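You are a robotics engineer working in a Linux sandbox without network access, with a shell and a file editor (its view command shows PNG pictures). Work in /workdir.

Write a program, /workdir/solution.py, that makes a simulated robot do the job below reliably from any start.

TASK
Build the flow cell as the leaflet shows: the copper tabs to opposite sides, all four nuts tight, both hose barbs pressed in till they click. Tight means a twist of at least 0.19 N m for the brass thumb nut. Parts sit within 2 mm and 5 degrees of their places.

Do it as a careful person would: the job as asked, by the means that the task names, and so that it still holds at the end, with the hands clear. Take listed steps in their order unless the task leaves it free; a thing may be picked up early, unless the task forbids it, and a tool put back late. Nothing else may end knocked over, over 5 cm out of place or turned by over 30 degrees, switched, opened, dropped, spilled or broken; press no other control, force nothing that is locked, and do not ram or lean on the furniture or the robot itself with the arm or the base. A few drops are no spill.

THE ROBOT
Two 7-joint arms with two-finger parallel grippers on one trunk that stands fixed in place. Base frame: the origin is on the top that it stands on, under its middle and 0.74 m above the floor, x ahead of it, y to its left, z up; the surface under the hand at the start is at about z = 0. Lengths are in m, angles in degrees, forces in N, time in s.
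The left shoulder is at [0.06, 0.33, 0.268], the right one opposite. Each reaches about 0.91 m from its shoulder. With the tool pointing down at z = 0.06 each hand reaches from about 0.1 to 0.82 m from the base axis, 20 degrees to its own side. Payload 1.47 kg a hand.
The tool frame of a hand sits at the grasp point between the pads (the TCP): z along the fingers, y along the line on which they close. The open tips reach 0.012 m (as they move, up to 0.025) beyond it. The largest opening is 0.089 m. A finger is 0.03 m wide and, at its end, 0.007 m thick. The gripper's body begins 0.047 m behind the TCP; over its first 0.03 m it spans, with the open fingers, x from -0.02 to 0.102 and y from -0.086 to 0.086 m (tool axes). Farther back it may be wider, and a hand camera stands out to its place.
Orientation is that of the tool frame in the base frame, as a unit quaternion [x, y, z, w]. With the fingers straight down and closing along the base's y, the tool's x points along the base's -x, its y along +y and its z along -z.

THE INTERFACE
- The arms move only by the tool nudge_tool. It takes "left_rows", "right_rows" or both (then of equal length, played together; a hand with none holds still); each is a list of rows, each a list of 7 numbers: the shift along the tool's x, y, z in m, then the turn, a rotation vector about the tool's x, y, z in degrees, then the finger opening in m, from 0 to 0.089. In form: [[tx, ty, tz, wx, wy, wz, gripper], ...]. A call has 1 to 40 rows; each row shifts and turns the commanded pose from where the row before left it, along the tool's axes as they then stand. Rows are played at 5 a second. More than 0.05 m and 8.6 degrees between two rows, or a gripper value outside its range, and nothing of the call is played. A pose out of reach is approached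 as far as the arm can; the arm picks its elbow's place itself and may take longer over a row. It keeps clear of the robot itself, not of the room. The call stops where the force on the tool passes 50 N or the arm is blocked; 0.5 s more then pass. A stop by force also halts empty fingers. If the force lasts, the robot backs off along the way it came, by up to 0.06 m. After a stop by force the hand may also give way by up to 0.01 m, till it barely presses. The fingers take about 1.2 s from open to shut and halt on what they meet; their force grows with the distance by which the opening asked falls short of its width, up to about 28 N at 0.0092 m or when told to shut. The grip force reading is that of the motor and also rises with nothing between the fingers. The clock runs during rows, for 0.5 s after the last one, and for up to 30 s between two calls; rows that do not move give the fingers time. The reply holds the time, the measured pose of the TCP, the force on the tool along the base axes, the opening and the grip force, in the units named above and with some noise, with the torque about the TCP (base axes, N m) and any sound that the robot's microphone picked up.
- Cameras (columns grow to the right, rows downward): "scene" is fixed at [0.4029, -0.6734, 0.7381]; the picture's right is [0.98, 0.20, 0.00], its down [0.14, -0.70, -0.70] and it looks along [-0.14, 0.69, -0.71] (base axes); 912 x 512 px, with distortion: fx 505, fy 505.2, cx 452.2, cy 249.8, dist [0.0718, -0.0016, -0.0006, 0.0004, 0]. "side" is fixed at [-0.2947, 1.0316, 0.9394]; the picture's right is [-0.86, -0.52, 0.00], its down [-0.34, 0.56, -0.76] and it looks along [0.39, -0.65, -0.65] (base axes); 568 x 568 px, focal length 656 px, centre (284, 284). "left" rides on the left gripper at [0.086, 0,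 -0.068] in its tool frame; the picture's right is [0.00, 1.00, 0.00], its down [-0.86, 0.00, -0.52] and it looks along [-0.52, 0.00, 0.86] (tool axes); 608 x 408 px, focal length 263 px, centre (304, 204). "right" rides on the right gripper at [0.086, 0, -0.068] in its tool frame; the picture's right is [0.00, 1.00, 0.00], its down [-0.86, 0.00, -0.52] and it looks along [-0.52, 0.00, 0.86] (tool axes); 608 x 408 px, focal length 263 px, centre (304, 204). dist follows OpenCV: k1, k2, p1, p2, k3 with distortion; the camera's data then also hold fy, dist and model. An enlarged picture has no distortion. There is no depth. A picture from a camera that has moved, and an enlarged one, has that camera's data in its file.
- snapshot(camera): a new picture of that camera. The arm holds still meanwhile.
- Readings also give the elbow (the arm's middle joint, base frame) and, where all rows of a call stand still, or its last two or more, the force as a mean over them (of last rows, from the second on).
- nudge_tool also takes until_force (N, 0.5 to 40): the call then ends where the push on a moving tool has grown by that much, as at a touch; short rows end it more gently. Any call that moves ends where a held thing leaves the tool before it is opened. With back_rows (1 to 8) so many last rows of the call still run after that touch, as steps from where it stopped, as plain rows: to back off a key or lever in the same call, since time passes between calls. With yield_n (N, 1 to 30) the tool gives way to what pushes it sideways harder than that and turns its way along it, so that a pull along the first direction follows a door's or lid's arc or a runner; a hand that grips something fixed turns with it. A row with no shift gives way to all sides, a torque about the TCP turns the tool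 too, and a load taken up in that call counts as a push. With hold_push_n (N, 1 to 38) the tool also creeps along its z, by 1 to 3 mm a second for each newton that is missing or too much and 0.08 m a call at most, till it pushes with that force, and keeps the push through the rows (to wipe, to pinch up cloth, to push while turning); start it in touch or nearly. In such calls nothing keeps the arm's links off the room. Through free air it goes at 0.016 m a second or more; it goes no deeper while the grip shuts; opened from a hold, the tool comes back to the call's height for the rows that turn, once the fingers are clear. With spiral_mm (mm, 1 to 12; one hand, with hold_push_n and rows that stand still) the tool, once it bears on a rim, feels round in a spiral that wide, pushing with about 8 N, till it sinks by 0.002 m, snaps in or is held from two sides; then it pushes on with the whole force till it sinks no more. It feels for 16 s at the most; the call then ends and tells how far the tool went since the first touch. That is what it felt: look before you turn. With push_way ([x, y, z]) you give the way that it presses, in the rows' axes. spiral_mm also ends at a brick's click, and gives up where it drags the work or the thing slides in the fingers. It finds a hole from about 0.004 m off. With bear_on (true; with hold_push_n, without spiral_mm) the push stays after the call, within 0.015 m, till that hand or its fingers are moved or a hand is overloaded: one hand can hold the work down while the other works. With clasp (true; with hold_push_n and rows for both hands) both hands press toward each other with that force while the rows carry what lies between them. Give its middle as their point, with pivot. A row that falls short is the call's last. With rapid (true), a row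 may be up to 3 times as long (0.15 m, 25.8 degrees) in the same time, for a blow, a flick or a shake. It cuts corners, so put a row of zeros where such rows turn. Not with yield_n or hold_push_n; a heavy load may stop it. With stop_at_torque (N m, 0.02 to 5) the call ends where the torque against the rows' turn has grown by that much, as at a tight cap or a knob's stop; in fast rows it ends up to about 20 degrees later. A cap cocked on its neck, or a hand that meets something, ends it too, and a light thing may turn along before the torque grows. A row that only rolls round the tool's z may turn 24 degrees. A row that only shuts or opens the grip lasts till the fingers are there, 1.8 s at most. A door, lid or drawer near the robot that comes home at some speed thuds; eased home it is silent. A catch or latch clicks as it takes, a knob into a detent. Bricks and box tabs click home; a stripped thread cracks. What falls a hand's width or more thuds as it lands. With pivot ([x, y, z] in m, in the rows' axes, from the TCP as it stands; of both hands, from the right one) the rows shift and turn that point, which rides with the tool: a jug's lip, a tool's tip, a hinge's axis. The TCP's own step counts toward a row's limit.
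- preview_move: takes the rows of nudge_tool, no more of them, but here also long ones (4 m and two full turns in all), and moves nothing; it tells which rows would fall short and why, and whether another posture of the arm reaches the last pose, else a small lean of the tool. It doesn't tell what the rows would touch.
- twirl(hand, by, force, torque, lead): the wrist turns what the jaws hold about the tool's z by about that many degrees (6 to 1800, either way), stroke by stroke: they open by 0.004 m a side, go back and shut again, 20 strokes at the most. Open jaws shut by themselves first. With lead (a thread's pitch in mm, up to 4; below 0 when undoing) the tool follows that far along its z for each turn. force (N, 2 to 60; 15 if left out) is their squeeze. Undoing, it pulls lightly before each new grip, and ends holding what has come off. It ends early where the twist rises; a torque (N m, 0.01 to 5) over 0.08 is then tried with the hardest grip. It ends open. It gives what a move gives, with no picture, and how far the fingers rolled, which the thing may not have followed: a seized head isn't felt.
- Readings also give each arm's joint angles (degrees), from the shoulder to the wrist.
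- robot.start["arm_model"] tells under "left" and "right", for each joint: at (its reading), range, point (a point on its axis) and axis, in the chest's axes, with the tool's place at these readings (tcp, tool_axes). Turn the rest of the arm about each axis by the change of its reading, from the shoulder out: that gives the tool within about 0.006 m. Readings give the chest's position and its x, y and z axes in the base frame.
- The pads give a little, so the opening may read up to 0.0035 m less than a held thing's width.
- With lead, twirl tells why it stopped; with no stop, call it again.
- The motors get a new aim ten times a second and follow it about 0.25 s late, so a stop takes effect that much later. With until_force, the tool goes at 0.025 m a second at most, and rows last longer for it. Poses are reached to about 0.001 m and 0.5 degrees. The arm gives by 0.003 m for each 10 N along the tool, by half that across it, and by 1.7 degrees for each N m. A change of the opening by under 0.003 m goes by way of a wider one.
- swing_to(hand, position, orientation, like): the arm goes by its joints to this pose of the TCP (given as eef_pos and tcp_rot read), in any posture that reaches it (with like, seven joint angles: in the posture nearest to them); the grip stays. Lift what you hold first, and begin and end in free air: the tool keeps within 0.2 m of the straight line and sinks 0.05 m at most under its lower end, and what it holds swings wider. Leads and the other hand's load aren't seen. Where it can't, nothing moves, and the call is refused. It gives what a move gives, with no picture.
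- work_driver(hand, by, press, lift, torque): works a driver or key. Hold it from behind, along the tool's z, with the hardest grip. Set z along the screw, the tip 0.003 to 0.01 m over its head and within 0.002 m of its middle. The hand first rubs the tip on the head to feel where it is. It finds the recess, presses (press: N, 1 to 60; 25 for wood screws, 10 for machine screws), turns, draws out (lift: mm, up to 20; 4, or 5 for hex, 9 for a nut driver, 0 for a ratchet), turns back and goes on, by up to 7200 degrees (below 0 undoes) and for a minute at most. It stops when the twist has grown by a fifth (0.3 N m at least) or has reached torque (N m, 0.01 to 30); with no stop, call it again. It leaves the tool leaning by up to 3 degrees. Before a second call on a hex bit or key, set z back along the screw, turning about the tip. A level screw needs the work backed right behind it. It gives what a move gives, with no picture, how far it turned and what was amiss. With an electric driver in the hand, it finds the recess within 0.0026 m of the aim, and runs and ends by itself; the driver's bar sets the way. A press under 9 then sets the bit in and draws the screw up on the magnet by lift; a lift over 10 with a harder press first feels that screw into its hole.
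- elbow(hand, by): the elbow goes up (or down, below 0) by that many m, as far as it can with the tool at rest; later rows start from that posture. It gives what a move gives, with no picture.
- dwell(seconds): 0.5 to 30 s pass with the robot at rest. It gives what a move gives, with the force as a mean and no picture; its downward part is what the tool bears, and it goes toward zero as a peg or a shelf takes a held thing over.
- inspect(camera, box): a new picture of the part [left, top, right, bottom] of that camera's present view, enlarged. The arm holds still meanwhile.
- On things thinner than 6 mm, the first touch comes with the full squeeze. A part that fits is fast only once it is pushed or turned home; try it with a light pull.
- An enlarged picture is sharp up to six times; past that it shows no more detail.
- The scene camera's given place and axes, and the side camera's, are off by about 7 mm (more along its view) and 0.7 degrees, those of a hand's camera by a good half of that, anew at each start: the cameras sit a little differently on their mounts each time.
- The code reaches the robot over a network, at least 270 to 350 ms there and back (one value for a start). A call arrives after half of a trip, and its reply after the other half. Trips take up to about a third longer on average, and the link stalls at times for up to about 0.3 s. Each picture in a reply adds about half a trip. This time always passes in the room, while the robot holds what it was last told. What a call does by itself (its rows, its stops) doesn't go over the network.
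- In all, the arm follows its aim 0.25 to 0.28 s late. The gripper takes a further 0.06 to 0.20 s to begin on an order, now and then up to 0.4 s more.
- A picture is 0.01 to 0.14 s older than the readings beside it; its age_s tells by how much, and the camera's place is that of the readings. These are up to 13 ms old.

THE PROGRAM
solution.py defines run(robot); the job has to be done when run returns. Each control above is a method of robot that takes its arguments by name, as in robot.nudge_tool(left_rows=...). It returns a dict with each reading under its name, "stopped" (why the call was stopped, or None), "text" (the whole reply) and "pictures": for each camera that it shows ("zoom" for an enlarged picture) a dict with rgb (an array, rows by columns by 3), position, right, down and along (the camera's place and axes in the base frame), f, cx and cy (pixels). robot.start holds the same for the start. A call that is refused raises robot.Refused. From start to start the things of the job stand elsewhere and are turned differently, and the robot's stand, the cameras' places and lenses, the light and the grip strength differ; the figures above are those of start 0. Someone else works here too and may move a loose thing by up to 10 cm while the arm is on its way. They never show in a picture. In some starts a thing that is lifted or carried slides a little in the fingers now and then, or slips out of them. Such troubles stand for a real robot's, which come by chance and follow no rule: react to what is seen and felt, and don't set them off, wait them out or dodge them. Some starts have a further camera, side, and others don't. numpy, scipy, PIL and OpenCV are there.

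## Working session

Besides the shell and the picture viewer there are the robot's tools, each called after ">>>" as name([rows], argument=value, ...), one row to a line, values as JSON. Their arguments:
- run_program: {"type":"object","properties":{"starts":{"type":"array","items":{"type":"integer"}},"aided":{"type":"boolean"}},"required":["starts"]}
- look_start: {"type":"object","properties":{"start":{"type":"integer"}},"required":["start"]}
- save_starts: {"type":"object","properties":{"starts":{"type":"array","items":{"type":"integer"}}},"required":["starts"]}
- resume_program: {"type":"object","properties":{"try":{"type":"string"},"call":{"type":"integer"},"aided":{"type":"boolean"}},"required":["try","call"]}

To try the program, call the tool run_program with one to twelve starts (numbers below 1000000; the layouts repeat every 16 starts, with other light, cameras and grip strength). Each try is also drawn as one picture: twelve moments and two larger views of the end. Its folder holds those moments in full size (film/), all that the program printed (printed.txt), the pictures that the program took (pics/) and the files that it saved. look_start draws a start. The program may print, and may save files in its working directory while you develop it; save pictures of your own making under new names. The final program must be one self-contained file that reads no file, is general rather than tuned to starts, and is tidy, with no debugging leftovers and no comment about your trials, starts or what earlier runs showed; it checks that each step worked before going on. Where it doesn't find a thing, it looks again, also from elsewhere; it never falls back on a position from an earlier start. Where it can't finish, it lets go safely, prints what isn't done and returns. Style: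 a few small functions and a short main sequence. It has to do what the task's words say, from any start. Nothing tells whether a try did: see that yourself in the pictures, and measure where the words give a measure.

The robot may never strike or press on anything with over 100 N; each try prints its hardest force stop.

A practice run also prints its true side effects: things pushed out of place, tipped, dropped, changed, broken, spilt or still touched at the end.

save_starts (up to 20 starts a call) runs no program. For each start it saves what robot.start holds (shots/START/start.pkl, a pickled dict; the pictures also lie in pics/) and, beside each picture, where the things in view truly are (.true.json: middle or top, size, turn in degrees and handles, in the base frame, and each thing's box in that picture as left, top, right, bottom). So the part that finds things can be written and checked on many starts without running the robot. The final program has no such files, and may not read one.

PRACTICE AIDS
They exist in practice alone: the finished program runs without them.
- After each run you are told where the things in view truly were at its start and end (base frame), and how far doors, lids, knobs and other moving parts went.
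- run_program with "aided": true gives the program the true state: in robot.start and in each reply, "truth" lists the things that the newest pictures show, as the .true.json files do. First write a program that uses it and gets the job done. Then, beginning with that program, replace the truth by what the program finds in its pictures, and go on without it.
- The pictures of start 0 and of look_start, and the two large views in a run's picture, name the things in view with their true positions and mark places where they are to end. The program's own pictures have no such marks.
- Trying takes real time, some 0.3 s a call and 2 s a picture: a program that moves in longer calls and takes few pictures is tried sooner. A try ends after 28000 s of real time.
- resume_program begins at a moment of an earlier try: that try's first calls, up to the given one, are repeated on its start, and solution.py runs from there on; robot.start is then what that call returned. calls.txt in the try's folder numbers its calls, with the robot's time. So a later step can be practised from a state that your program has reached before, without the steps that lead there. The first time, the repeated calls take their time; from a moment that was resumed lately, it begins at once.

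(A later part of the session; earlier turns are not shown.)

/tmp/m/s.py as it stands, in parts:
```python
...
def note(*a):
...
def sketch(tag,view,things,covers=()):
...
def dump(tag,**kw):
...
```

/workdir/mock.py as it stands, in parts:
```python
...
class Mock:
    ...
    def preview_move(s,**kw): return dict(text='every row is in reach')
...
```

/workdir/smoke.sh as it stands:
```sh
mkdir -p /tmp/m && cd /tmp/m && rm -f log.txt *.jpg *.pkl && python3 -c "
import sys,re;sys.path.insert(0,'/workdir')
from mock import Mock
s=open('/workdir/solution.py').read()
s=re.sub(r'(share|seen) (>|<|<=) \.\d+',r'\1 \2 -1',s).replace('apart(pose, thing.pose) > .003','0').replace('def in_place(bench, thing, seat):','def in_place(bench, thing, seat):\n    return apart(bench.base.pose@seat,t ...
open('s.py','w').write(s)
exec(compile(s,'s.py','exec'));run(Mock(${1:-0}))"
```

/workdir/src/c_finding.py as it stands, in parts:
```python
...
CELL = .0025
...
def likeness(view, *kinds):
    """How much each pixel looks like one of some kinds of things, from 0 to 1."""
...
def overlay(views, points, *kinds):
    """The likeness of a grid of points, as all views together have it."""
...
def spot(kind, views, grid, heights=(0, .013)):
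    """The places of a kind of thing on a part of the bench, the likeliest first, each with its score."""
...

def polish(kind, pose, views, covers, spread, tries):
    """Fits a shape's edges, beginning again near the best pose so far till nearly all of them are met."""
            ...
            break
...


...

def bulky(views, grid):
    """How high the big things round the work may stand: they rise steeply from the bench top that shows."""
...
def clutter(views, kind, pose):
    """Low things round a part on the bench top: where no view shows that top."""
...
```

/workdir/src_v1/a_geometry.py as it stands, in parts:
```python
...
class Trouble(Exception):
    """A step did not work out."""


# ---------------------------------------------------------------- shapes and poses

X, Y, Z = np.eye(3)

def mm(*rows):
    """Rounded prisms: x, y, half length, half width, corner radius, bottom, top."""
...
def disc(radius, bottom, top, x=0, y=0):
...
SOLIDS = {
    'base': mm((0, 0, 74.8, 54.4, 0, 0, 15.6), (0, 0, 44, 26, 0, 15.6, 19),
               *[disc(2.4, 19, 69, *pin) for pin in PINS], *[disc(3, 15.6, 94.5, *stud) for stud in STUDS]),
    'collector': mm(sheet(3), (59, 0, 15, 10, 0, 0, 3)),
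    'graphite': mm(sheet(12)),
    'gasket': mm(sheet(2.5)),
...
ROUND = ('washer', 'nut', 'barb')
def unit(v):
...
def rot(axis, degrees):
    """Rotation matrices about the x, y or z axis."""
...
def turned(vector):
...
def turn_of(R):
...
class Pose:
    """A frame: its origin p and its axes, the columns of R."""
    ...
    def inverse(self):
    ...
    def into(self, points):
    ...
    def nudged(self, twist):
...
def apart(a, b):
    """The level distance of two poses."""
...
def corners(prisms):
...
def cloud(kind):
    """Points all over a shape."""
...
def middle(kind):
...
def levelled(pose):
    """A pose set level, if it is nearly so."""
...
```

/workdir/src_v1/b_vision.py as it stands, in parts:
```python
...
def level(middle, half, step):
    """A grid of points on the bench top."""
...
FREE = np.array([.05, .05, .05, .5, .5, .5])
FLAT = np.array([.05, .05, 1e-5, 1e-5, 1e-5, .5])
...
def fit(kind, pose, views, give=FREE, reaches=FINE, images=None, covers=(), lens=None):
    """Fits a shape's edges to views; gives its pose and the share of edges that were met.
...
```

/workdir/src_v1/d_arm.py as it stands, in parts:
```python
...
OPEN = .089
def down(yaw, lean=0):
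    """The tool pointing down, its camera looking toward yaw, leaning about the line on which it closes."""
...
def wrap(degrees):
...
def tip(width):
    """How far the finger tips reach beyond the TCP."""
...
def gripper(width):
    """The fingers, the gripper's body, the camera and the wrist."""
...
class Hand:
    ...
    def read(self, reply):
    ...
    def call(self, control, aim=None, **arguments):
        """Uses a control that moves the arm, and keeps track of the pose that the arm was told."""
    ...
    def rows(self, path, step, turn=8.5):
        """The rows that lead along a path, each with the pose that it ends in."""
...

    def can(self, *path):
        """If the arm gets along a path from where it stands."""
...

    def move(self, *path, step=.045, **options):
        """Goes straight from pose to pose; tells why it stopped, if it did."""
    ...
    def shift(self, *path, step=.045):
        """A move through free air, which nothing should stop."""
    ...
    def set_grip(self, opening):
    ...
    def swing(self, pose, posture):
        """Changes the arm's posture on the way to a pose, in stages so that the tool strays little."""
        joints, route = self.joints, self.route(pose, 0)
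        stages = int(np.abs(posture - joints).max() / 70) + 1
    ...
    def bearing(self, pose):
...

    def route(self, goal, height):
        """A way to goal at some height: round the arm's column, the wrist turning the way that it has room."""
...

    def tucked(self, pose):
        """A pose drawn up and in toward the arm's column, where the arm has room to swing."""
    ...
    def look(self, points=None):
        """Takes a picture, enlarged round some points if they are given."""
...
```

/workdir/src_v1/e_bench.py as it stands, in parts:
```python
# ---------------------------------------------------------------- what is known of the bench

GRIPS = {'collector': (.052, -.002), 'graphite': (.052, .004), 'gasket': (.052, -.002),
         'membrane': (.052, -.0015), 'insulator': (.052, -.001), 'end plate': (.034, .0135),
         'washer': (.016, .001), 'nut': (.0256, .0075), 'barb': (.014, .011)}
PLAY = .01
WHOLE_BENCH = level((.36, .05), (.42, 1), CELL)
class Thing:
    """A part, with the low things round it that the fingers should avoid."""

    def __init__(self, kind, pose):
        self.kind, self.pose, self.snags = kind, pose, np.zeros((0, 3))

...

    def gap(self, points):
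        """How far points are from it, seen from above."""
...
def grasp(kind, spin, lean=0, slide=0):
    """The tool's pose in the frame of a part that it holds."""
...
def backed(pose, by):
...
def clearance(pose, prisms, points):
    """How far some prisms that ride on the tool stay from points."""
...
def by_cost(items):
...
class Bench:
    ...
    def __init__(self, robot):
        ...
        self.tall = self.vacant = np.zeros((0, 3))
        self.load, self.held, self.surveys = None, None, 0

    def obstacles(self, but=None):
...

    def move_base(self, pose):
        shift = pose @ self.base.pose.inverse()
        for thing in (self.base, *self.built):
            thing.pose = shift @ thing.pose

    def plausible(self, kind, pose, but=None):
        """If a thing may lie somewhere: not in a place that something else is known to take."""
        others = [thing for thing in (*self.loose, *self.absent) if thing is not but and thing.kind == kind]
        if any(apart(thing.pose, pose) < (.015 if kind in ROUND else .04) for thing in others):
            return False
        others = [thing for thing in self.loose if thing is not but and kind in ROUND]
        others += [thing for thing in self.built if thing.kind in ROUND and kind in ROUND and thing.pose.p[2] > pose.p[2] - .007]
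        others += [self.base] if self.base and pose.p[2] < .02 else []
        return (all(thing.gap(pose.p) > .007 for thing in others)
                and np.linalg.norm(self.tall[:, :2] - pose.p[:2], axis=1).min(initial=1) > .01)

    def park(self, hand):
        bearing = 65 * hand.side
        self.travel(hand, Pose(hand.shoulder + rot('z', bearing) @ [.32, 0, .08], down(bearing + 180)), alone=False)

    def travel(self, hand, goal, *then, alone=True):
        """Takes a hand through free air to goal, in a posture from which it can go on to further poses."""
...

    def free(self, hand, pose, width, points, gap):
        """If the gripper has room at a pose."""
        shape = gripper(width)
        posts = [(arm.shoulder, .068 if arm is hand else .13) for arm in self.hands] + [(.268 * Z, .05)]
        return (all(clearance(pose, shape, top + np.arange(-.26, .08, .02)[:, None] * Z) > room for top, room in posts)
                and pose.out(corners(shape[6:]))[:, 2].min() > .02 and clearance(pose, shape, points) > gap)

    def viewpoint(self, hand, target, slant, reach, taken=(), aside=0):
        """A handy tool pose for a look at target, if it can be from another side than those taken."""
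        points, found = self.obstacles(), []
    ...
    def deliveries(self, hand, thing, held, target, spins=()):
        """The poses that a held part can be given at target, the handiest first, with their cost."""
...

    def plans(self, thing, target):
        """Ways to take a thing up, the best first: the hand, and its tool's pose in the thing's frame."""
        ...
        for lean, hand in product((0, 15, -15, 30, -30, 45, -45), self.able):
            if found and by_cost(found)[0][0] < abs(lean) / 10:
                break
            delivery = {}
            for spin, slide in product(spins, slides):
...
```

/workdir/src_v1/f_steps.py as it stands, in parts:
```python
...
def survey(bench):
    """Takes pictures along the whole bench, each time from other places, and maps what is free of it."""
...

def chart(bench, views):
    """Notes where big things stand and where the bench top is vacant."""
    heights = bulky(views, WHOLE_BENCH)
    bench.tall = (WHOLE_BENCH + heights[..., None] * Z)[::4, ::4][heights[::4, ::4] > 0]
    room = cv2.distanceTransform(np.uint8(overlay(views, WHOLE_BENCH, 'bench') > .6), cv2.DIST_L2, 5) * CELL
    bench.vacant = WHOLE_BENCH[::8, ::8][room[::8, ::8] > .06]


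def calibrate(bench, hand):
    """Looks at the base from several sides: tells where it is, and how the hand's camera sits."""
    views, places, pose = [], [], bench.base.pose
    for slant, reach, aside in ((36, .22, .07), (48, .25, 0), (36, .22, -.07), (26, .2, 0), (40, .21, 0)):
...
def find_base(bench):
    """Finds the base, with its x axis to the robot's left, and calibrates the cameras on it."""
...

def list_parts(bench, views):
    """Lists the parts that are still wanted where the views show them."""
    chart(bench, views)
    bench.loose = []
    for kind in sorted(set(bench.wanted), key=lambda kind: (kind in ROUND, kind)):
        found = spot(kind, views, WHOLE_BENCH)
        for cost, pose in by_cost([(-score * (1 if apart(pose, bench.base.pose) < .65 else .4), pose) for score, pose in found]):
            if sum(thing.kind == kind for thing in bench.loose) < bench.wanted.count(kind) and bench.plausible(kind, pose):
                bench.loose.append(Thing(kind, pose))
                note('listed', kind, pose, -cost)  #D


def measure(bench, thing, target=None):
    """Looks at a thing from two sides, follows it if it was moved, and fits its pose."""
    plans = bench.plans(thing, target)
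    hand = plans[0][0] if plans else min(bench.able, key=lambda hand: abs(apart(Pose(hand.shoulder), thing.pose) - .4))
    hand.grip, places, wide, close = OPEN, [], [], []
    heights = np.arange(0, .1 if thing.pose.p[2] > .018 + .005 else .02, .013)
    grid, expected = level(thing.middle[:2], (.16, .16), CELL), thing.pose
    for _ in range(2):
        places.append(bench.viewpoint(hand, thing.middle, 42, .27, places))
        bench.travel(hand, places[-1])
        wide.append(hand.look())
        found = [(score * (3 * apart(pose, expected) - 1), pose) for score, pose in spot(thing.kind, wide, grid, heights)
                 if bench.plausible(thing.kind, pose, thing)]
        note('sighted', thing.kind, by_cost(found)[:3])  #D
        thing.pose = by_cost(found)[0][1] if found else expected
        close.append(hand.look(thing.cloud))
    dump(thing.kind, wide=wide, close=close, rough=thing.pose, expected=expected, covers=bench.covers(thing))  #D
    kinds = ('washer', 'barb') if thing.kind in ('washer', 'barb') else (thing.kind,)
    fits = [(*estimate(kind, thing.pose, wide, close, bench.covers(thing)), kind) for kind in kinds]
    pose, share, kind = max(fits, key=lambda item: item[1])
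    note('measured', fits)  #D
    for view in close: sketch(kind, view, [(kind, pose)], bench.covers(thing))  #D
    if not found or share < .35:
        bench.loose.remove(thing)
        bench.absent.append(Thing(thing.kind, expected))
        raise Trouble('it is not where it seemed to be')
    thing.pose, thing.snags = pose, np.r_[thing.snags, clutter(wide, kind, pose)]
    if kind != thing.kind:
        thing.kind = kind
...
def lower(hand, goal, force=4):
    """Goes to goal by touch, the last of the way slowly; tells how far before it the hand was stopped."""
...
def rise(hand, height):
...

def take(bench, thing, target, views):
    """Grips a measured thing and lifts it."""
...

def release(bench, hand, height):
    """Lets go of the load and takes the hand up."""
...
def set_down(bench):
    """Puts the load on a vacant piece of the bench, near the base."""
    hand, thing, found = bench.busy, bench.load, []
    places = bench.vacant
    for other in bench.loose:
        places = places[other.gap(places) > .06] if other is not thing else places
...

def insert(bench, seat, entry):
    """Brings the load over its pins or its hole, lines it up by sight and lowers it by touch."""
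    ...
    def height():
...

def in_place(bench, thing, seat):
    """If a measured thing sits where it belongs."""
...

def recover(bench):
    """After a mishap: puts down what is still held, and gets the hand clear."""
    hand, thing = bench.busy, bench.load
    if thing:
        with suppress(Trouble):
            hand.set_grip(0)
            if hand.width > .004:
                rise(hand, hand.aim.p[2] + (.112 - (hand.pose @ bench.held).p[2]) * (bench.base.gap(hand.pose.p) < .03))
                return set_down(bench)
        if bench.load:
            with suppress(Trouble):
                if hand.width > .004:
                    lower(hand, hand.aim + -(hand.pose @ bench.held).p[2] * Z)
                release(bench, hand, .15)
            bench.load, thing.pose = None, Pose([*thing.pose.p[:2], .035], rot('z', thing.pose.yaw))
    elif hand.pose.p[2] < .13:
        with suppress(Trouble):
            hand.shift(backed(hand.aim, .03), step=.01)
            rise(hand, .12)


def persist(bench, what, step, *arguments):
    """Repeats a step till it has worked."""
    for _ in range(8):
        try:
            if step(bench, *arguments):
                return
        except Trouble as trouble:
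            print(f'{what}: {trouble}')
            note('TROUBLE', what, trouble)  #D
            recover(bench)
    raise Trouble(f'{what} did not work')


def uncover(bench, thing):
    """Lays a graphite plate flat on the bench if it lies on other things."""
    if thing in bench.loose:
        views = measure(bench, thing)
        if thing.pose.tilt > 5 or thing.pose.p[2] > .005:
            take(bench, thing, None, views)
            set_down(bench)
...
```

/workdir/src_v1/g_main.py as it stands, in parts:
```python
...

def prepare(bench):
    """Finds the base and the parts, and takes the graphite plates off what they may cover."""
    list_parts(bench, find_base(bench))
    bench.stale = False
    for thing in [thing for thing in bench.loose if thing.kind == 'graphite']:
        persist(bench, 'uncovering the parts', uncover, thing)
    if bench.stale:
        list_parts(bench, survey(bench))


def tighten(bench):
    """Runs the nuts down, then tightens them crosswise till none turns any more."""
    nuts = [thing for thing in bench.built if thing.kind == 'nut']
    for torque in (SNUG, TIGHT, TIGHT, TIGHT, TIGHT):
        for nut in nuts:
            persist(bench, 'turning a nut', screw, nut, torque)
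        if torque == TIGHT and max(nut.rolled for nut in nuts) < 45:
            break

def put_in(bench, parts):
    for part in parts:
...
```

View /tmp/a.png

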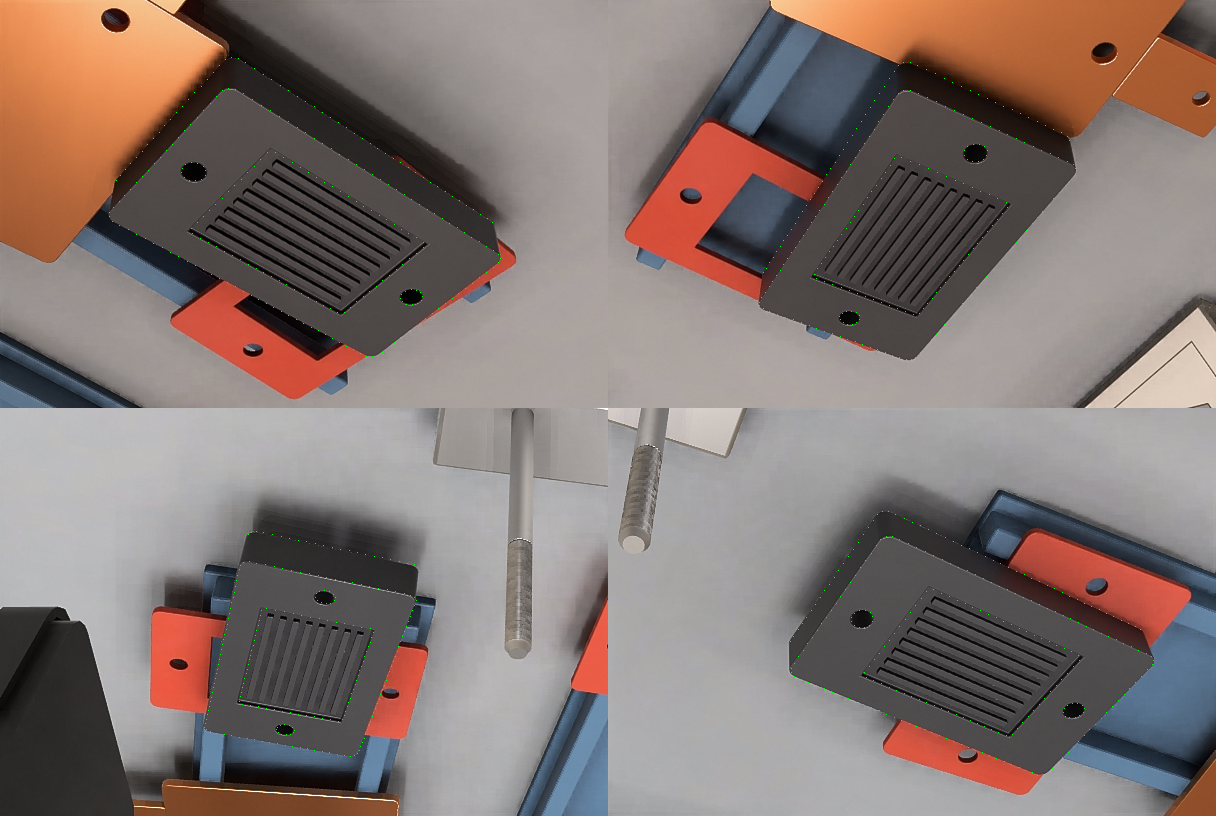

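```bash
cd /workdir && for s in 0 3 5 11; do echo == $s; grep -E "nudge.*\((19[0-9]\.[0-9]) -?6[12][0-9]" runs/022_start$s/log.txt | cut -c1-150 | head -8; done; grep -E " r (nudge|swing)" runs/022_start3/log.txt | tail -2 | cut -c1-200; sed -n 1,12p runs/022_start3/calls.txt | cut -c1-200; cat runs/022_*/log.txt | grep -oE "J \[[^]]*\]" | tr -d 'J[]' | awk '{if($2>70||$2<-70)a++; if($4>160)b++; n++} END{print n,a,b}'
```

```text
== 0
2 8s     r nudge 34  (196.6 -621.0 348.6 y-64.8 t0.0) F [-0.1  0.  -0.1] w88.8/0 J [-38 -33 -19 125 -10 86 11]  
28 48s     l nudge 15  (198.2 619.6 346.2 y64.9 t0.1) F [ 1.  -0.1  0.2] w88.8/0 J [-30 -35 -24 125 -14 87 15]  
63 108s     r nudge 39  (194.3 -620.6 347.2 y-65.3 t0.1) F [-0.6 -1.   0. ] w88.8/0 J [-158 64 135 121 -42 109 48]  
158 295s     l nudge 23  (194.6 620.0 347.3 y65.2 t0.1) F [ 0.  -0.2 -0.1] w58.4/0 J [-39 -33 -19 126 -10 86 11]  
193 363s     r nudge 28  (198.1 -621.4 346.1 y-64.7 t0.2) F [ 0.1 -0.3 -0.4] w58.0/0 J [-146 73 136 119 -48 118 56]  
346 614s     l nudge 23  (193.3 619.9 348.8 y65.3 t0.2) F [-0.7 -0.1 -0.1] w57.9/0 J [-33 -34 -23 125 -12 87 14]  
374 655s     r nudge 18  (196.9 -619.5 347.6 y-65.0 t0.1) F [-0.8 -1.1 -0.4] w88.7/0 J [-140 78 139 119 -51 123 61]  
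400 710s     l nudge 19  (192.8 622.7 347.2 y65.1 t0.3) F [0.1 0.  0.2] w88.9/0 J [-27 -35 -27 125 -16 88 16]  
== 3
2 5s     r nudge 18  (194.6 -620.0 347.6 y-64.9 t0.1) F [-0.3  0.2 -0.4] w88.6/0 J [-50 -32 -11 126 -6 85 6]  
28 41s     l nudge 15  (195.1 619.8 348.4 y65.3 t0.3) F [ 0.4 -0.5  1.1] w88.7/0 J [6 -52 -43 123 -32 98 36]  
63 100s     r nudge 32  (195.7 -620.6 348.2 y-64.6 t0.1) F [0.  0.1 1.2] w88.6/0 J [-68 -30 2 125 1 85 -2]  
196 348s     l nudge 29  (193.8 619.3 350.9 y65.1 t0.2) F [ 0.2 -0.8  0.3] w58.1/0 J [13 -57 -44 122 -36 102 41] {'stops so far': '2, the hardest at 6
228 404s     r nudge 23  (195.5 -620.9 346.3 y-65.0 t0.3) F [1.  0.1 0.4] w58.5/0 J [-64 -30 -1 126 0 85 0] {'stops so far': '2, the hardest at 60 N'}
321 585s     l nudge 28  (195.2 619.3 348.8 y65.3 t0.1) F [-0.3 -0.5 -0.1] w58.3/0 J [36 -75 -42 119 -49 120 58] {'stops so far': '2, the hardest at 6
352 638s     r nudge 23  (192.7 -619.5 350.9 y-65.2 t0.2) F [-0.7 -0.1 -0.3] w57.9/0 J [-43 -32 -16 125 -9 86 9] {'stops so far': '2, the hardest at 6
504 886s     l nudge 27  (194.3 619.6 347.7 y65.3 t0.1) F [ 0.6 -0.8 -0.2] w43.9/0 J [-127 89 145 117 -56 136 70] {'stops so far': '2, the hardest at 
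== 5
2 8s     r nudge 34  (194.9 -621.0 347.3 y-64.8 t0.3) F [ 0.5 -1.3  0. ] w89.0/0 J [-33 -34 -23 125 -13 86 14]  
28 49s     l nudge 15  (195.2 618.8 345.7 y65.3 t0.2) F [0.5 0.8 0.7] w88.8/0 J [-24 -37 -28 125 -16 88 18]  
63 110s     r nudge 37  (195.9 -618.9 345.7 y-65.0 t0.2) F [-0.2  0.6  0.2] w89.0/0 J [-145 75 137 120 -49 119 58]  
111 224s     l nudge 27  (193.8 622.0 348.0 y65.3 t0.3) F [-0.9 -0.1 -0.3] w57.8/0 J [8 -53 -44 122 -34 99 37]  
113 226s     r nudge 7  (195.7 -619.1 246.4 y-65.0 t0.3) F [-0.2  0.6 -0.5] w89.0/0 J [-150 86 129 135 -58 112 58]  
126 261s     r nudge 37  (194.4 -621.5 347.0 y-65.1 t0.4) F [-0.1  1.  -0.2] w89.0/0 J [-49 -31 -12 125 -6 86 6]  
168 333s     l nudge 19  (196.4 621.2 348.2 y65.1 t0.1) F [0.1 0.6 0.7] w88.7/0 J [81 34 -156 125 13 87 -14]  
188 394s     r nudge 18  (195.4 -617.4 346.2 y-64.8 t0.2) F [-1.3  0.  -0.4] w89.0/0 J [-40 -33 -18 126 -10 86 10]  
== 11
2 8s     r nudge 34  (194.3 -618.3 344.3 y-65.3 t0.1) F [-0.1 -0.3 -1.1] w88.9/0 J [-18 -39 -32 125 -19 89 22]  
28 42s     l nudge 15  (194.0 620.2 348.0 y65.1 t0.1) F [-0.8 -0.1  0.1] w88.6/0 J [7 -52 -43 123 -33 99 37]  
63 101s     r nudge 39  (197.4 -621.7 349.6 y-65.0 t0.2) F [ 0.2  0.4 -0.2] w88.9/0 J [-53 -30 -8 125 -4 85 5]  
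159 282s     l nudge 27  (196.7 623.2 345.3 y64.9 t0.1) F [-0.5 -0.2  1.1] w58.3/0 J [21 -62 -45 121 -41 107 46]  
191 345s     r nudge 24  (197.6 -622.6 351.1 y-64.9 t0.3) F [1.6 0.  0.8] w57.5/0 J [-73 -30 6 124 3 86 -3]  
321 548s     l nudge 27  (195.0 621.5 349.7 y64.8 t0.3) F [ 0.5 -0.8  0.4] w58.5/0 J [80 34 -155 124 14 88 -15]  
352 602s     r nudge 25  (192.7 -619.4 344.6 y-65.3 t0.1) F [0.5 0.  0.5] w57.2/0 J [-62 -31 -2 126 -1 85 1]  
381 653s     l nudge 30  (194.2 622.2 350.1 y65.2 t0.3) F [0.6 0.5 0.6] w89.1/0 J [59 -92 -32 115 -58 142 74]  
352 638s     r nudge 23  (192.7 -619.5 350.9 y-65.2 t0.2) F [-0.7 -0.1 -0.3] w57.9/0 J [-43 -32 -16 125 -9 86 9] {'stops so far': '2, the hardest at 60 N'} 
506 888s     r nudge 4  (193.9 -618.8 349.5 y-65.2 t0.2) F [ 0.1  0.5 -0.5] w57.9/0 J  {'stops so far': '2, the hardest at 60 N'} 
1 0.2 s preview_move
2 4.7 s nudge_tool
3 5.0 s preview_move
4 8.8 s nudge_tool
5 9.2 s snapshot
6 9.6 s preview_move
7 12.2 s nudge_tool
8 12.6 s snapshot
9 13.1 s preview_move
10 15.7 s nudge_tool
11 16.0 s snapshot
12 16.5 s preview_move
851 57 29
```

```bash
cd /workdir && python3 - <<'EOF'
def sub(f,a,b,new):
    s=open(f).read();i=s.index(a);j=s.index(b,i) if b else len(s)
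    open(f,'w').write(s[:i]+new+s[j:])
def rep(f,a,b):
    s=open(f).read();assert s.count(a)==1,(f,a,s.count(a));open(f,'w').write(s.replace(a,b))
rep('src/a_geometry.py','''    """A step did not work out."""
''','''    """A step did not work out."""


class Astray(Trouble):
    """The base is not where it was."""
''')
sub('src/c_finding.py','def polish','def bulky','''def polish(kind, pose, views, covers, tries, give=FREE):
    """Fits a shape's edges, beginning again near the best pose so far till nearly all of them are met."""
    best, chance, size = (pose, 0), np.random.default_rng(0), np.abs(cloud(kind)).max()
    spread = np.minimum(give, (.002 if kind in ROUND else .006) * np.repeat((1, 1 / size), 3))
    for attempt in range(tries):
        twist = chance.normal(size=6) * chance.integers(2, size=6) * spread * (attempt > 0)
        pose = fit(kind, best[0].nudged(twist), views, give, (.004, .003, .003, .002), covers=covers)[0]
        best = max(best, fit(kind, pose, views, give, covers=covers), key=share_of)
        if best[1] > (.7 if kind in (*ROUND, 'base') else .8):
            break
    return best


def share_of(fitted):
    return fitted[1]


def estimate(kind, rough, wide, close, covers):
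    """Fits a part's pose, first to its colour, then to its edges; a round one may also lean or lie."""
    maps, found = [likeness(view, kind) for view in wide], [polish(kind, rough, close, covers, 1)]
    leans = [rot('z', yaw) @ rot('y', tilt) for tilt in (35, 90) for yaw in range(0, 360, 45)]
    for lean in [np.eye(3)] + leans * (kind in ROUND):
        if found[-1][1] < .7:
            pose = rough @ Pose(middle(kind) - lean @ middle(kind), lean)
            give = FREE if len(found) > 1 or kind not in ROUND else FREE * [1, 1, 1, .01, .01, .01]
            pose = fit(kind, pose, wide, give, (.012, .01, .008, .006, .004, .003, .003), maps, covers)[0]
            found.append(polish(kind, fit(kind, pose, close, give, (.003, .003, .002), covers=covers)[0], close, covers, 1))
    pose, share = polish(kind, max(found, key=share_of)[0], close, covers, 80)
    return righted(kind, pose), share


def righted(kind, pose):
    """Of the poses in which a shape looks the same, the one with its top up and, if it is round, its y axis level."""
    if pose.R[2, 2] < 0 and kind not in ('barb', 'end plate'):
        pose = pose @ Pose(2 * middle(kind), rot('x', 180))
    if kind in ROUND:
        x, y, z = pose.R[:, 2]
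        pose = Pose(pose.p, rot('z', np.degrees(np.arctan2(y, x))) @ rot('y', np.degrees(np.arctan2(np.hypot(x, y), z))))
    return levelled(pose)


''')
# arm
sub('src/d_arm.py','    def can(','    def move(','''    def hindrance(self, *path):
        """What keeps the arm from getting along a path from where it stands, if anything."""
        text = self.robot.preview_move(**{self.name + '_rows': [row for row, _ in self.rows(path, 1, 170)]})['text']
        note('preview', text[:400]) if 'every row is in reach' not in text else None  #D
        return None if 'every row is in reach' in text else text

''')
rep('src/d_arm.py','self.route(pose, 0)','self.route(pose)')
sub('src/d_arm.py','    def route(','    def tucked(','''    def route(self, goal):
        """A way to goal: round the arm's column, the wrist turning the way that it has room."""
        start = self.aim
        sweep = self.bearing(goal) - self.bearing(start)
        spin = wrap(goal.yaw - start.yaw) + np.array([0, 360, -360])
        spin = spin[np.argmin(np.abs(self.joints[6] + self.side * (spin - sweep)))]
        lean = turn_of(start.R.T @ rot('z', -spin) @ goal.R)
        least = min(.27, apart(start, Pose(self.shoulder)), apart(goal, Pose(self.shoulder)))
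        path = []
        for s in np.linspace(0, 1, 2 + int(max(apart(start, goal) / .04, np.hypot(spin, np.degrees(np.linalg.norm(lean))) / 8))):
            p = start.p * (1 - s) + goal.p * s
            out = (p - self.shoulder) * [1, 1, 0]
            p += unit(out) * max(least - np.linalg.norm(out), 0)
            path.append(Pose(p, rot('z', spin * s) @ start.R @ turned(lean * s)))
        return path

''')
# bench
f='src/e_bench.py'
rep(f,"self.load, self.held, self.surveys = None, None, 0","self.load, self.held, self.surveys, self.wall = None, None, 0, np.inf")
sub(f,'    def move_base','    def park','''    def move_base(self, pose):
        before, pose = self.base.pose.inverse(), Pose(pose.p * [1, 1, 0], rot('z', pose.yaw))
        for thing in self.built:
            thing.pose = pose @ before @ thing.pose
        self.base.pose = pose

    def plausible(self, kind, pose, but=None):
        """If a thing may lie somewhere: not in a place that something else is known to take."""
        others = [thing for thing in (self.base, *self.built, *self.loose) if thing and thing is not but]
        for thing in others:
            if thing in self.loose and thing.kind == kind and thing.coincides(pose):
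                return False
            if thing.kind == 'base':
                in_the_way = pose.p[2] < .012
            else:
                in_the_way = kind in ROUND and (thing in self.loose or thing.kind in ROUND) and thing.middle[2] > pose.p[2] - .007
            if in_the_way and thing.gap(pose.p) < .007:
                return False
        return np.linalg.norm(self.tall[:, :2] - pose.p[:2], axis=1).min(initial=1) > .01

''')
rep(f,'''    def gap(self, points):''','''    def coincides(self, pose):
        return apart(self.pose, pose) < (.015 if self.kind in ROUND else .04)

    def gap(self, points):''')
sub(f,'    def travel','    def free','''    def way(self, hand, goal):
        """A route to goal that keeps off the wall and goes over what stands on the bench; a load is carried low."""
        points, body, route = self.obstacles(self.load), gripper(hand.width), hand.route(goal)
        if self.load:
            load = 1000 * self.held.out(corners(SOLIDS[self.load.kind]))
            body = np.r_[body, mm(disc(np.hypot(*load.T[:2]).max() + 10, -47, load[:, 2].max()))]
        for i, pose in enumerate(route[1:-1], 1):
            pose += (min(0, self.wall - .02 - pose.out(corners(body))[:, 0].max()), 0, (.08 - pose.p[2]) * bool(self.load))
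            while pose.p[2] < .36 and clearance(pose, body, points) < .015:
                pose += .01 * Z
            route[i] = pose
        heights = np.pad([pose.p[2] for pose in route], 1)
        return [Pose([*pose.p[:2], heights[i:i + 3].max()], pose.R) for i, pose in enumerate(route)] + [goal]

    def travel(self, hand, goal, *then, alone=True):
        """Takes a hand through free air to goal, in a posture from which it can go on to further poses."""
        if alone and self.busy is not hand:
            self.park(self.hands[hand is self.hands[0]])
            self.busy = hand
        if hand.elbow[2] < .42:
            hand.call('elbow', hand.aim, hand=hand.name, by=.2)
        postures = hand.postures((goal, *then)[-1])[0]
        others = [posture for posture in postures if np.abs(posture - postures[0]).max() > 90]
        twisted = not self.load and len(postures) > 0 and bool(abs(hand.joints[4]) > 100 > abs(postures[0][4]))
        for posture in [None][twisted:] + list(postures[:1]) + others[:1]:
            if posture is not None:
                hand.shift(*self.way(hand, hand.tucked(hand.aim)))
                with suppress(Trouble):
                    hand.swing(hand.tucked(goal), posture)
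            route = self.way(hand, goal)
            hindrance = hand.hindrance(route[0], *route[-2:0:-4][::-1], goal, *then)
            if not hindrance:
                return hand.shift(*route)
            if 'no clear posture' in hindrance:
                break
        raise Trouble(f'the {hand.name} hand finds no way')

''')
sub(f,'    def free','    def viewpoint','''    def free(self, hand, pose, width, points, gap):
        """If the gripper has room at a pose."""
        shape = gripper(width)
        posts = [(arm.shoulder, .068 if arm is hand else .14) for arm in self.hands] + [(.268 * Z, .05)]
        body = pose.out(corners(shape[6:]))
        return (all(clearance(pose, shape, top + np.arange(-.26, .08, .02)[:, None] * Z) > room for top, room in posts)
                and body[:, 2].min() > .015 and body[:, 0].max() < self.wall - .01 and clearance(pose, shape, points) > gap)

''')
rep(f,'''            if found and by_cost(found)[0][0] < abs(lean) / 10:
                break
''','''            if len(found) > thing.misses and by_cost(found)[thing.misses][0] < abs(lean) / 10:
                break
''')
rep(f,"self.kind, self.pose, self.snags = kind, pose, np.zeros((0, 3))","self.kind, self.pose, self.snags, self.misses = kind, pose, np.zeros((0, 3)), 0")
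EOF
grep -n "misses" src/*.py
```

```text
src/e_bench.py:14:        self.kind, self.pose, self.snags, self.misses = kind, pose, np.zeros((0, 3)), 0
src/e_bench.py:175:            if len(found) > thing.misses and by_cost(found)[thing.misses][0] < abs(lean) / 10:
```

```bash
cd /workdir && cat > ed.py <<'EOF'
def sub(f,a,b,new):
    s=open(f).read();i=s.index(a);j=s.index(b,i) if b else len(s)
    open(f,'w').write(s[:i]+new+s[j:])
def rep(f,a,b):
    s=open(f).read();assert s.count(a)==1,(f,a,s.count(a));open(f,'w').write(s.replace(a,b))
EOF
python3 - <<'EOF'
from ed import *
f='src/e_bench.py'
rep(f,"self.kind, self.pose, self.snags, self.misses = kind, pose, np.zeros((0, 3)), 0","self.kind, self.pose, self.snags, self.failures = kind, pose, np.zeros((0, 3)), []")
rep(f,'"""A part, with the low things round it that the fingers should avoid."""','"""A part, with the low things round it that the fingers should avoid, and the grips on it that failed."""')
sub(f,'    def plans',None,'''    def plan(self, thing, target):
        """The best way to take a thing up: the hand, and its tool's pose in the thing's frame."""
        kind, points, width, found = thing.kind, self.obstacles(thing), GRIPS[thing.kind][0] + PLAY, [(np.inf, None, None)]
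        spins = range(0, 360, 15 if kind in ROUND else 180)
        slides = (0, .012, -.012, .024, -.024) if SOLIDS[kind][0, 2] == .044 else (0,)
        for lean, hand in product((0, 15, -15, 30, -30, 45, -45), self.able):
            if by_cost(found)[0][0] < abs(lean) / 10:
                break
            delivery = {}
            for spin, slide in product(spins, slides):
                hold = grasp(kind, spin, lean, slide)
                tool = thing.pose @ hold
                cost = abs(lean) / 10 + 60 * abs(slide) + (tool.tilt / 40) ** 2 + .4 * (hand is not self.busy)
                cost += sum(2 * (other is hand and np.linalg.norm(turn_of(R.T @ tool.R)) < .5) for other, R in thing.failures)
                cost += hand.strain(tool, backed(tool, .07))
                if cost > 20 or tool.R[2, 2] > -.5 or not self.free(hand, tool, width, points, -.002):
                    continue
                key = kind in ROUND or (spin, slide)
                if key not in delivery:
                    ways = self.deliveries(hand, thing, hold.inverse(), target) if target else [(0, None)]
                    delivery[key] = ways[0][0] if ways else 5
                gap = clearance(tool, gripper(width), np.r_[points, thing.snags])
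                found.append((cost + delivery[key] + 150 * max(.008 - gap, 0) + 2 * (gap < 0), hand, hold))
        return by_cost(found)[0][1:]
''')
f='src/f_steps.py'
sub(f,'def chart','def calibrate','''def chart(bench, views):
    """Notes where the wall and big things stand and where the bench top is vacant."""
    heights, top = bulky(views, WHOLE_BENCH), overlay(views, WHOLE_BENCH, 'bench') > .6
    bench.wall = WHOLE_BENCH[top.sum(1) * CELL > .25, 0, 0].max(initial=.6)
    bench.tall = (WHOLE_BENCH + heights[..., None] * Z)[::4, ::4][heights[::4, ::4] > 0]
    room = cv2.distanceTransform(np.uint8(top), cv2.DIST_L2, 5) * CELL
    bench.vacant = WHOLE_BENCH[::8, ::8][room[::8, ::8] > .06]
    note('wall', bench.wall)  #D


''')
sub(f,'def list_parts','# ------------------------------------------------','''def list_parts(bench, views):
    """Lists the parts that are still wanted where the views show them."""
    chart(bench, views)
    bench.loose = []
    for kind in sorted(set(bench.wanted), key=lambda kind: (kind in ROUND, kind)):
        found = []
        for score, pose in spot(kind, views, WHOLE_BENCH):
            doubts = sum(thing.kind == kind and thing.coincides(pose) for thing in bench.absent)
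            found.append((-score * .4 ** (doubts + (apart(pose, bench.base.pose) > .65)), pose))
        for cost, pose in by_cost(found):
            if sum(thing.kind == kind for thing in bench.loose) < bench.wanted.count(kind) and bench.plausible(kind, pose):
                bench.loose.append(Thing(kind, pose))
                note('listed', kind, pose, -cost)  #D


def locate(bench, hand, thing):
    """Looks at a thing from two sides or more, and follows it if it was moved; tells how well it was made out."""
    hand.grip, places, wide, close = OPEN, [], [], []
    heights = np.arange(0, .1 if thing.pose.p[2] > .023 else .02, .013)
    grid, expected = level(thing.middle[:2], (.16, .16), CELL), thing.pose
    kinds = ('washer', 'barb') if thing.kind in ('washer', 'barb') else (thing.kind,)
    for _ in range(4):
        places.append(bench.viewpoint(hand, thing.middle, 42, .27, places))
        bench.travel(hand, places[-1])
        wide.append(hand.look())
        found = [(score * (3 * apart(pose, expected) - 1), pose) for score, pose in spot(thing.kind, wide, grid, heights)
                 if bench.plausible(thing.kind, pose, thing)]
        note('sighted', thing.kind, by_cost(found)[:3])  #D
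        thing.pose = by_cost(found)[0][1] if found else expected
        close.append(hand.look(thing.cloud))
        if len(close) > 1:
            dump(thing.kind, wide=wide, close=close, rough=thing.pose, expected=expected, covers=bench.covers(thing))  #D
            fits = [(*estimate(kind, thing.pose, wide[-2:], close[-2:], bench.covers(thing)), kind) for kind in kinds]
            pose, share, kind = max(fits, key=share_of)
            note('measured', fits)  #D
            for view in close[-2:]: sketch(kind, view, [(kind, pose)], bench.covers(thing))  #D
            if share > (.6 if kind in ROUND else .7):
                break
    if share > .45:
        thing.kind, thing.pose, thing.snags = kind, pose, np.r_[thing.snags, clutter(wide, kind, pose)]
    return share > .45


def measure(bench, thing, target=None):
    """Measures a loose part with the hand that is likely to take it."""
    listed = Thing(thing.kind, thing.pose)
    hand = bench.plan(thing, target)[0] or min(bench.able, key=lambda hand: abs(apart(Pose(hand.shoulder), thing.pose) - .4))
    if not locate(bench, hand, thing):
        bench.loose.remove(thing)
        bench.absent.append(listed)
        raise Trouble('it is not where it seemed to be')
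    if thing.kind != listed.kind:
        raise Trouble(f'what was taken for it is a {thing.kind}')


def follow_base(bench):
    """Finds the base again, by what lies on top."""
    top = [thing for thing in (bench.base, *bench.built) if thing.kind not in ROUND][-1]
    before = top.pose
    try:
        found, after = locate(bench, bench.busy, top), top.pose
    finally:
        top.pose = before
    if found:
        turn = wrap(2 * (after.yaw - before.yaw)) / 2
        bench.move_base(Pose(after.p, rot('z', turn) @ before.R) @ before.inverse() @ bench.base.pose)


def sight_cell(bench, hand, thing):
    """Measures the cell anew, and a part on or over it; tells if that part was made out."""
    mark = next(other for other in (*bench.built, bench.base) if other.kind == ('end plate' if thing.kind == 'barb' else 'base'))
    view = hand.look(np.r_[thing.cloud, mark.cloud])
    covers = [(other.pose, SOLIDS[other.kind]) for other in {*bench.built, thing} - {mark}]
    dump('cell', view=view, base=bench.base.pose, kind=thing.kind, pose=thing.pose, covers=covers)  #D
    pose, share = polish(mark.kind, mark.pose, [view], covers, 8, FLAT)
    note('mark', pose, share)  #D
    if share < .45:
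        sketch('lost' + thing.kind, view, [(mark.kind, pose)])  #D
        raise Astray('the base is not made out')
    bench.move_base(pose @ mark.pose.inverse() @ bench.base.pose)
    pose, share = polish(thing.kind, thing.pose, [view], bench.covers(thing), 20, FREE / 10)
    note('cell', thing.kind, bench.base.pose.inverse() @ pose, share, 'moved', np.linalg.norm(pose.p - thing.pose.p) * 1e3)  #D
    sketch('cell' + thing.kind, view, [(thing.kind, pose), (mark.kind, mark.pose)])  #D
    if share > .5:
        thing.pose = levelled(pose)
    return share > .5


''')
sub(f,'def take','def release','''def approach(bench, thing, target):
    """Brings a hand over a measured thing, ready to grip it; gives that hand and its pose at the grip."""
    for _ in range(4):
        hand, hold = bench.plan(thing, target)
        if hand:
            hand.grip, tool = GRIPS[thing.kind][0] + PLAY, thing.pose @ hold
            thing.failures.append((hand, tool.R))
            note('plan', hand.name, hold, tool)  #D
            with suppress(Trouble):
                bench.travel(hand, backed(tool, .075), tool)
                return hand, tool
    raise Trouble('no hand gets at it')


def take(bench, thing, target=None):
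    """Grips a measured thing."""
    kind, width = thing.kind, GRIPS[thing.kind][0]
    hand, tool = approach(bench, thing, target)
    view = hand.look(thing.cloud)
    pose, share = fit(kind, thing.pose, [view], FREE / 30, covers=bench.covers(thing))
    note('hover', pose, share)  #D
    sketch('hover' + kind, view, [(kind, pose)], bench.covers(thing))  #D
    if share < .4 or apart(pose, thing.pose) > .003:
        thing.failures.pop()
        raise Trouble('it has moved')
    hand.shift(backed(tool, .024))
    early = lower(hand, tool)
    note('early', early * 1e3)  #D
    if early > .0035:
        thing.snags = np.r_[thing.snags, hand.pose.out([(0, side * (width / 2 + .008), tip(width) - .003) for side in (1, -1)])]
        raise Trouble('the fingers meet something beside it')
    if early > .001:
        hand.move(backed(hand.aim, .0005))
    hand.set_grip(0)
    if abs(hand.width - width) > .004:
        hand.set_grip(width + PLAY)
        raise Trouble('the fingers missed it')
    thing.failures.pop()
    bench.load, bench.held = thing, Pose(hand.pose.into(thing.pose.p) * [1, 0, 1], tool.R.T @ thing.pose.R)


def lift(bench):
    """Takes the load up, and off the studs if it is over them."""
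    hand = bench.busy
    hand.shift(hand.aim + .01 * Z, step=.005)
    bottom = (hand.pose @ bench.held).p
    hand.shift(hand.aim + max(.025, (.112 - bottom[2]) * (bench.base.gap(bottom) < .01)) * Z)


''')
rep(f,'''    hand, thing, found = bench.busy, bench.load, []
    places = bench.vacant
''','''    lift(bench)
    hand, thing, places, found = bench.busy, bench.load, bench.vacant, []
''')
sub(f,'def insert','def in_place','''def tool_for(bench, seat, height, offset=(0, 0)):
    """The tool's pose that has the load over its seat at some height."""
    return bench.base.pose @ Pose([*(seat.p[:2] + offset), height], seat.R) @ bench.held.inverse()


def load_height(bench):
    return (bench.busy.pose @ bench.held).p[2]


def line_up(bench):
    """Measures how the load sits in the fingers, and the cell under it."""
    hand, thing = bench.busy, bench.load
    thing.pose = hand.pose @ bench.held
    if hand.width < GRIPS[thing.kind][0] - .006 or not sight_cell(bench, hand, thing):
        raise Trouble('it is no longer well held')
    bench.held = hand.pose.inverse() @ thing.pose


def enter(bench, seat, entry):
    """Brings the load over its pins or its hole, lines it up by sight and feels it in."""
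    hand = bench.busy
    lift(bench)
    bench.travel(hand, tool_for(bench, seat, .112), tool_for(bench, seat, seat.p[2]))
    line_up(bench)
    for offset in np.array([(0, 0), (0, 0), (1, 0), (-1, 0), (0, 1), (0, -1)]) * .0008:
        if hand.move(tool_for(bench, seat, entry + .006), step=.01, until_force=6) and load_height(bench) > entry + .008:
            raise Trouble('something is in the way')
        line_up(bench)
        goal = tool_for(bench, seat, entry + .002, offset)
        for _ in range(3):
            hand.move(goal)
            if apart(hand.pose, goal) < .0005:
                break
        hand.move(goal + -.007 * Z, step=.001, until_force=8)
        note('entry', bench.base.pose.inverse() @ hand.pose @ bench.held, offset * 1e3)  #D
        if load_height(bench) < entry - .0035:
            return
    raise Trouble('it does not go in')


def settle(bench, seat):
    """Lowers the load to its seat by touch, presses it home if it is a barb, and lets go."""
    hand, thing = bench.busy, bench.load
    if load_height(bench) - seat.p[2] > .009:
        hand.move(tool_for(bench, seat, seat.p[2] + .005), step=.003, until_force=10)
    for force in (8, 14, 22) if thing.kind == 'barb' else (5,):
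        hand.move(tool_for(bench, seat, seat.p[2] - .002 - force / 3000), step=.001, until_force=force)
        if hand.clicked:
            break
    note('seated', bench.base.pose.inverse() @ hand.pose @ bench.held, hand.clicked)  #D
    if load_height(bench) > seat.p[2] + .005:
        raise Trouble('it does not go down')
    release(bench, hand, .15)
    thing.pose = bench.base.pose @ seat


''')
sub(f,'def recover',None,'''def recover(bench):
    """After a mishap: puts down what is still held, and gets the hand clear."""
    hand, thing = bench.busy, bench.load
    if thing:
        with suppress(Trouble):
            hand.set_grip(0)
            if hand.width > .004:
                return set_down(bench)
    if bench.load:
        with suppress(Trouble):
            hand.set_grip(0)
            if hand.width > .004:
                lower(hand, hand.aim + -load_height(bench) * Z)
            release(bench, hand, 0)
        bench.load, thing.pose = None, Pose([*thing.pose.p[:2], .035], rot('z', thing.pose.yaw))
    elif hand.pose.p[2] < .13:
        with suppress(Trouble):
            hand.shift(backed(hand.aim, .03), step=.01)
            hand.shift(hand.aim + .03 * Z)


def persist(bench, what, step, *arguments):
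    """Repeats a step till it has worked."""
    for _ in range(12):
        try:
            return step(bench, *arguments)
        except Trouble as trouble:
            print(f'{what}: {trouble}')
            note('TROUBLE', what, trouble)  #D
            recover(bench)
            if isinstance(trouble, Astray):
                with suppress(Trouble):
                    follow_base(bench)
    raise Trouble(f'{what} did not work')


def uncover(bench, thing):
    """Lays a graphite plate flat on the bench if it lies on other things; tells if it did."""
    if thing in bench.loose:
        measure(bench, thing)
        if thing.pose.tilt > 5 or thing.pose.p[2] > .005:
            take(bench, thing)
            set_down(bench)
            return True


def pick(bench, kind):
    """A loose part of some kind, first one that lies on top of others; looks round if none is known."""
    if not any(thing.kind == kind for thing in bench.loose):
        list_parts(bench, survey(bench))
    things = [thing for thing in bench.loose if thing.kind == kind]
    if not things:
        raise Trouble('none is in sight')
    return max(things, key=lambda thing: thing.pose.p[2] > .023)


def install(bench, kind, seat, entry):
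    """Fetches a part and puts it in its place."""
    thing = pick(bench, kind)
    note('====', kind, thing.pose)  #D
    measure(bench, thing, bench.base.pose @ seat)
    if kind == 'barb' or not in_place(bench, thing, seat):
        entered = kind == 'barb' and apart(thing.pose, bench.base.pose @ seat) < .002 and thing.pose.p[2] < entry - .003
        take(bench, thing, bench.base.pose @ seat)
        ways = bench.deliveries(bench.busy, thing, bench.held, bench.base.pose @ seat)
        if not ways:
            raise Trouble('it has to be gripped anew')
        facing = bench.base.pose.inverse() @ (Pose(ways[0][1].p, rot('z', thing.pose.yaw)) if entered else ways[0][1])
        if not entered:
            enter(bench, facing, entry)
        settle(bench, facing)
        if not sight_cell(bench, bench.busy, thing) or not in_place(bench, thing, seat):
            raise Trouble('it is not seen in its place')
    thing.pose = bench.base.pose @ seat
    bench.loose.remove(thing)
    bench.wanted.remove(kind)
    bench.built.append(thing)


def nut_grip(bench, nut):
    """The hand and its tool's pose that turn a nut most easily."""
    ways, points = [], bench.obstacles(nut)
    for hand in bench.able:
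        tools = [nut.pose @ grasp('nut', spin) for spin in range(0, 360, 30)]
        strains = [min(hand.strain(tool), 6) for tool in tools]
        ways += [(strain + 2 * np.mean(strains) + .5 * (hand is not bench.busy), hand, tool)
                 for strain, tool in zip(strains, tools) if bench.free(hand, tool + .002 * Z, .036, points, 0)]
    if not ways:
        raise Trouble('no hand gets at it')
    return by_cost(ways)[0][1:]


def screw(bench, nut, torque):
    """Turns a nut down till its twist reaches torque; tells how far it turned."""
    hand, tool = nut_grip(bench, nut)
    hand.grip, rolled, stud = .036, 0, bench.base.pose.into(nut.pose.p)[:2]
    bench.travel(hand, tool + .03 * Z, tool)
    for _ in range(5):
        sight_cell(bench, hand, nut)
        nut.pose = bench.base.pose @ Pose([*stud, np.clip(nut.pose.p[2], .0822, .089)])
        if lower(hand, Pose((nut.pose @ grasp('nut', 0)).p, down(hand.pose.yaw + 180))) > .003:
            raise Trouble('the fingers do not get round it')
        reply = hand.call('twirl', hand=hand.name, by=1500, lead=1, force=15, torque=torque)
        note('twirl', reply['text'][-700:].replace('\\n', ' | '))  #D
        hand.grip, rolled = .036, rolled + reply['fingers rolled']
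        nut.pose.p[2] = max(nut.pose.p[2] - reply['fingers rolled'] / 360e3, .0825)
        if reply['stopped']:
            break
    rise(hand, .15)
    if 'twist' not in str(reply['stopped']) or nut.pose.p[2] > .0845:
        raise Trouble(f'it is not down ({reply["stopped"]})')
    return rolled
''')
f='src/g_main.py'
sub(f,'def prepare','def put_in','''def prepare(bench):
    """Finds the base and the parts, and takes the graphite plates off what they may cover."""
    list_parts(bench, find_base(bench))
    plates = [thing for thing in bench.loose if thing.kind == 'graphite']
    if any([persist(bench, 'uncovering the parts', uncover, plate) for plate in plates]):
        list_parts(bench, survey(bench))


def tighten(bench):
    """Runs the nuts down, then tightens them crosswise till none turns any more."""
    nuts = [thing for thing in bench.built if thing.kind == 'nut']
    for torque in (SNUG, TIGHT, TIGHT, TIGHT):
        if max([persist(bench, 'turning a nut', screw, nut, torque) for nut in nuts]) < 45 and torque == TIGHT:
            break


''')
EOF
grep -n "fingers rolled" exp1.py runs/*/log.txt | tail -3 | cut -c1-400; python3 build.py && sh smoke.sh 0 2>&1 | tail -5; tail -5 /tmp/m/log.txt | cut -c1-200
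```

```text
runs/019_start0/log.txt:28:405 834s [time: 834.4 fingers rolled: 384.0 strokes: 7 stopped: the twist at the wrist rose to the torque asked for] [0.020 0.010 0.020]
runs/019_start0/log.txt:29:406 849s     r twirl 0 {'by': 200, 'lead': 1, 'force': 15, 'torque': 0.25} (341.7 27.8 116.7 y-36.7 t1.4) F [-0.4 -0.4  0.1] w38.2/0 J  {'stopped': 'the twist at the wrist rose to the torque asked for', 'fingers rolled': 29.0, 'strokes': 2} 
runs/019_start0/log.txt:30:406 849s [time: 848.6 fingers rolled: 29.0 strokes: 2 stopped: the twist at the wrist rose to the torque asked for] [0.020 0.040 0.000]
turning a nut: no hand gets at it
turning a nut: no hand gets at it
turning a nut: no hand gets at it
turning a nut: no hand gets at it
Stopped: turning a nut did not work. Not put in: barb, barb. The nuts are not tight.
865 0s TROUBLE turning a nut no hand gets at it
865 0s TROUBLE turning a nut no hand gets at it
865 0s TROUBLE turning a nut no hand gets at it
867 0s     l nudge 29  (195.4 619.9 348.0 y65.0 t0.0) F [-0.4  1.4 -0.2] w36.0/0 J [-61 -15 38 113 9 79 155]  
869 0s     r nudge 4  (195.4 -620.1 348.0 y-65.0 t0.0) F [0.1 0.  0.6] w31.6/0 J   
```

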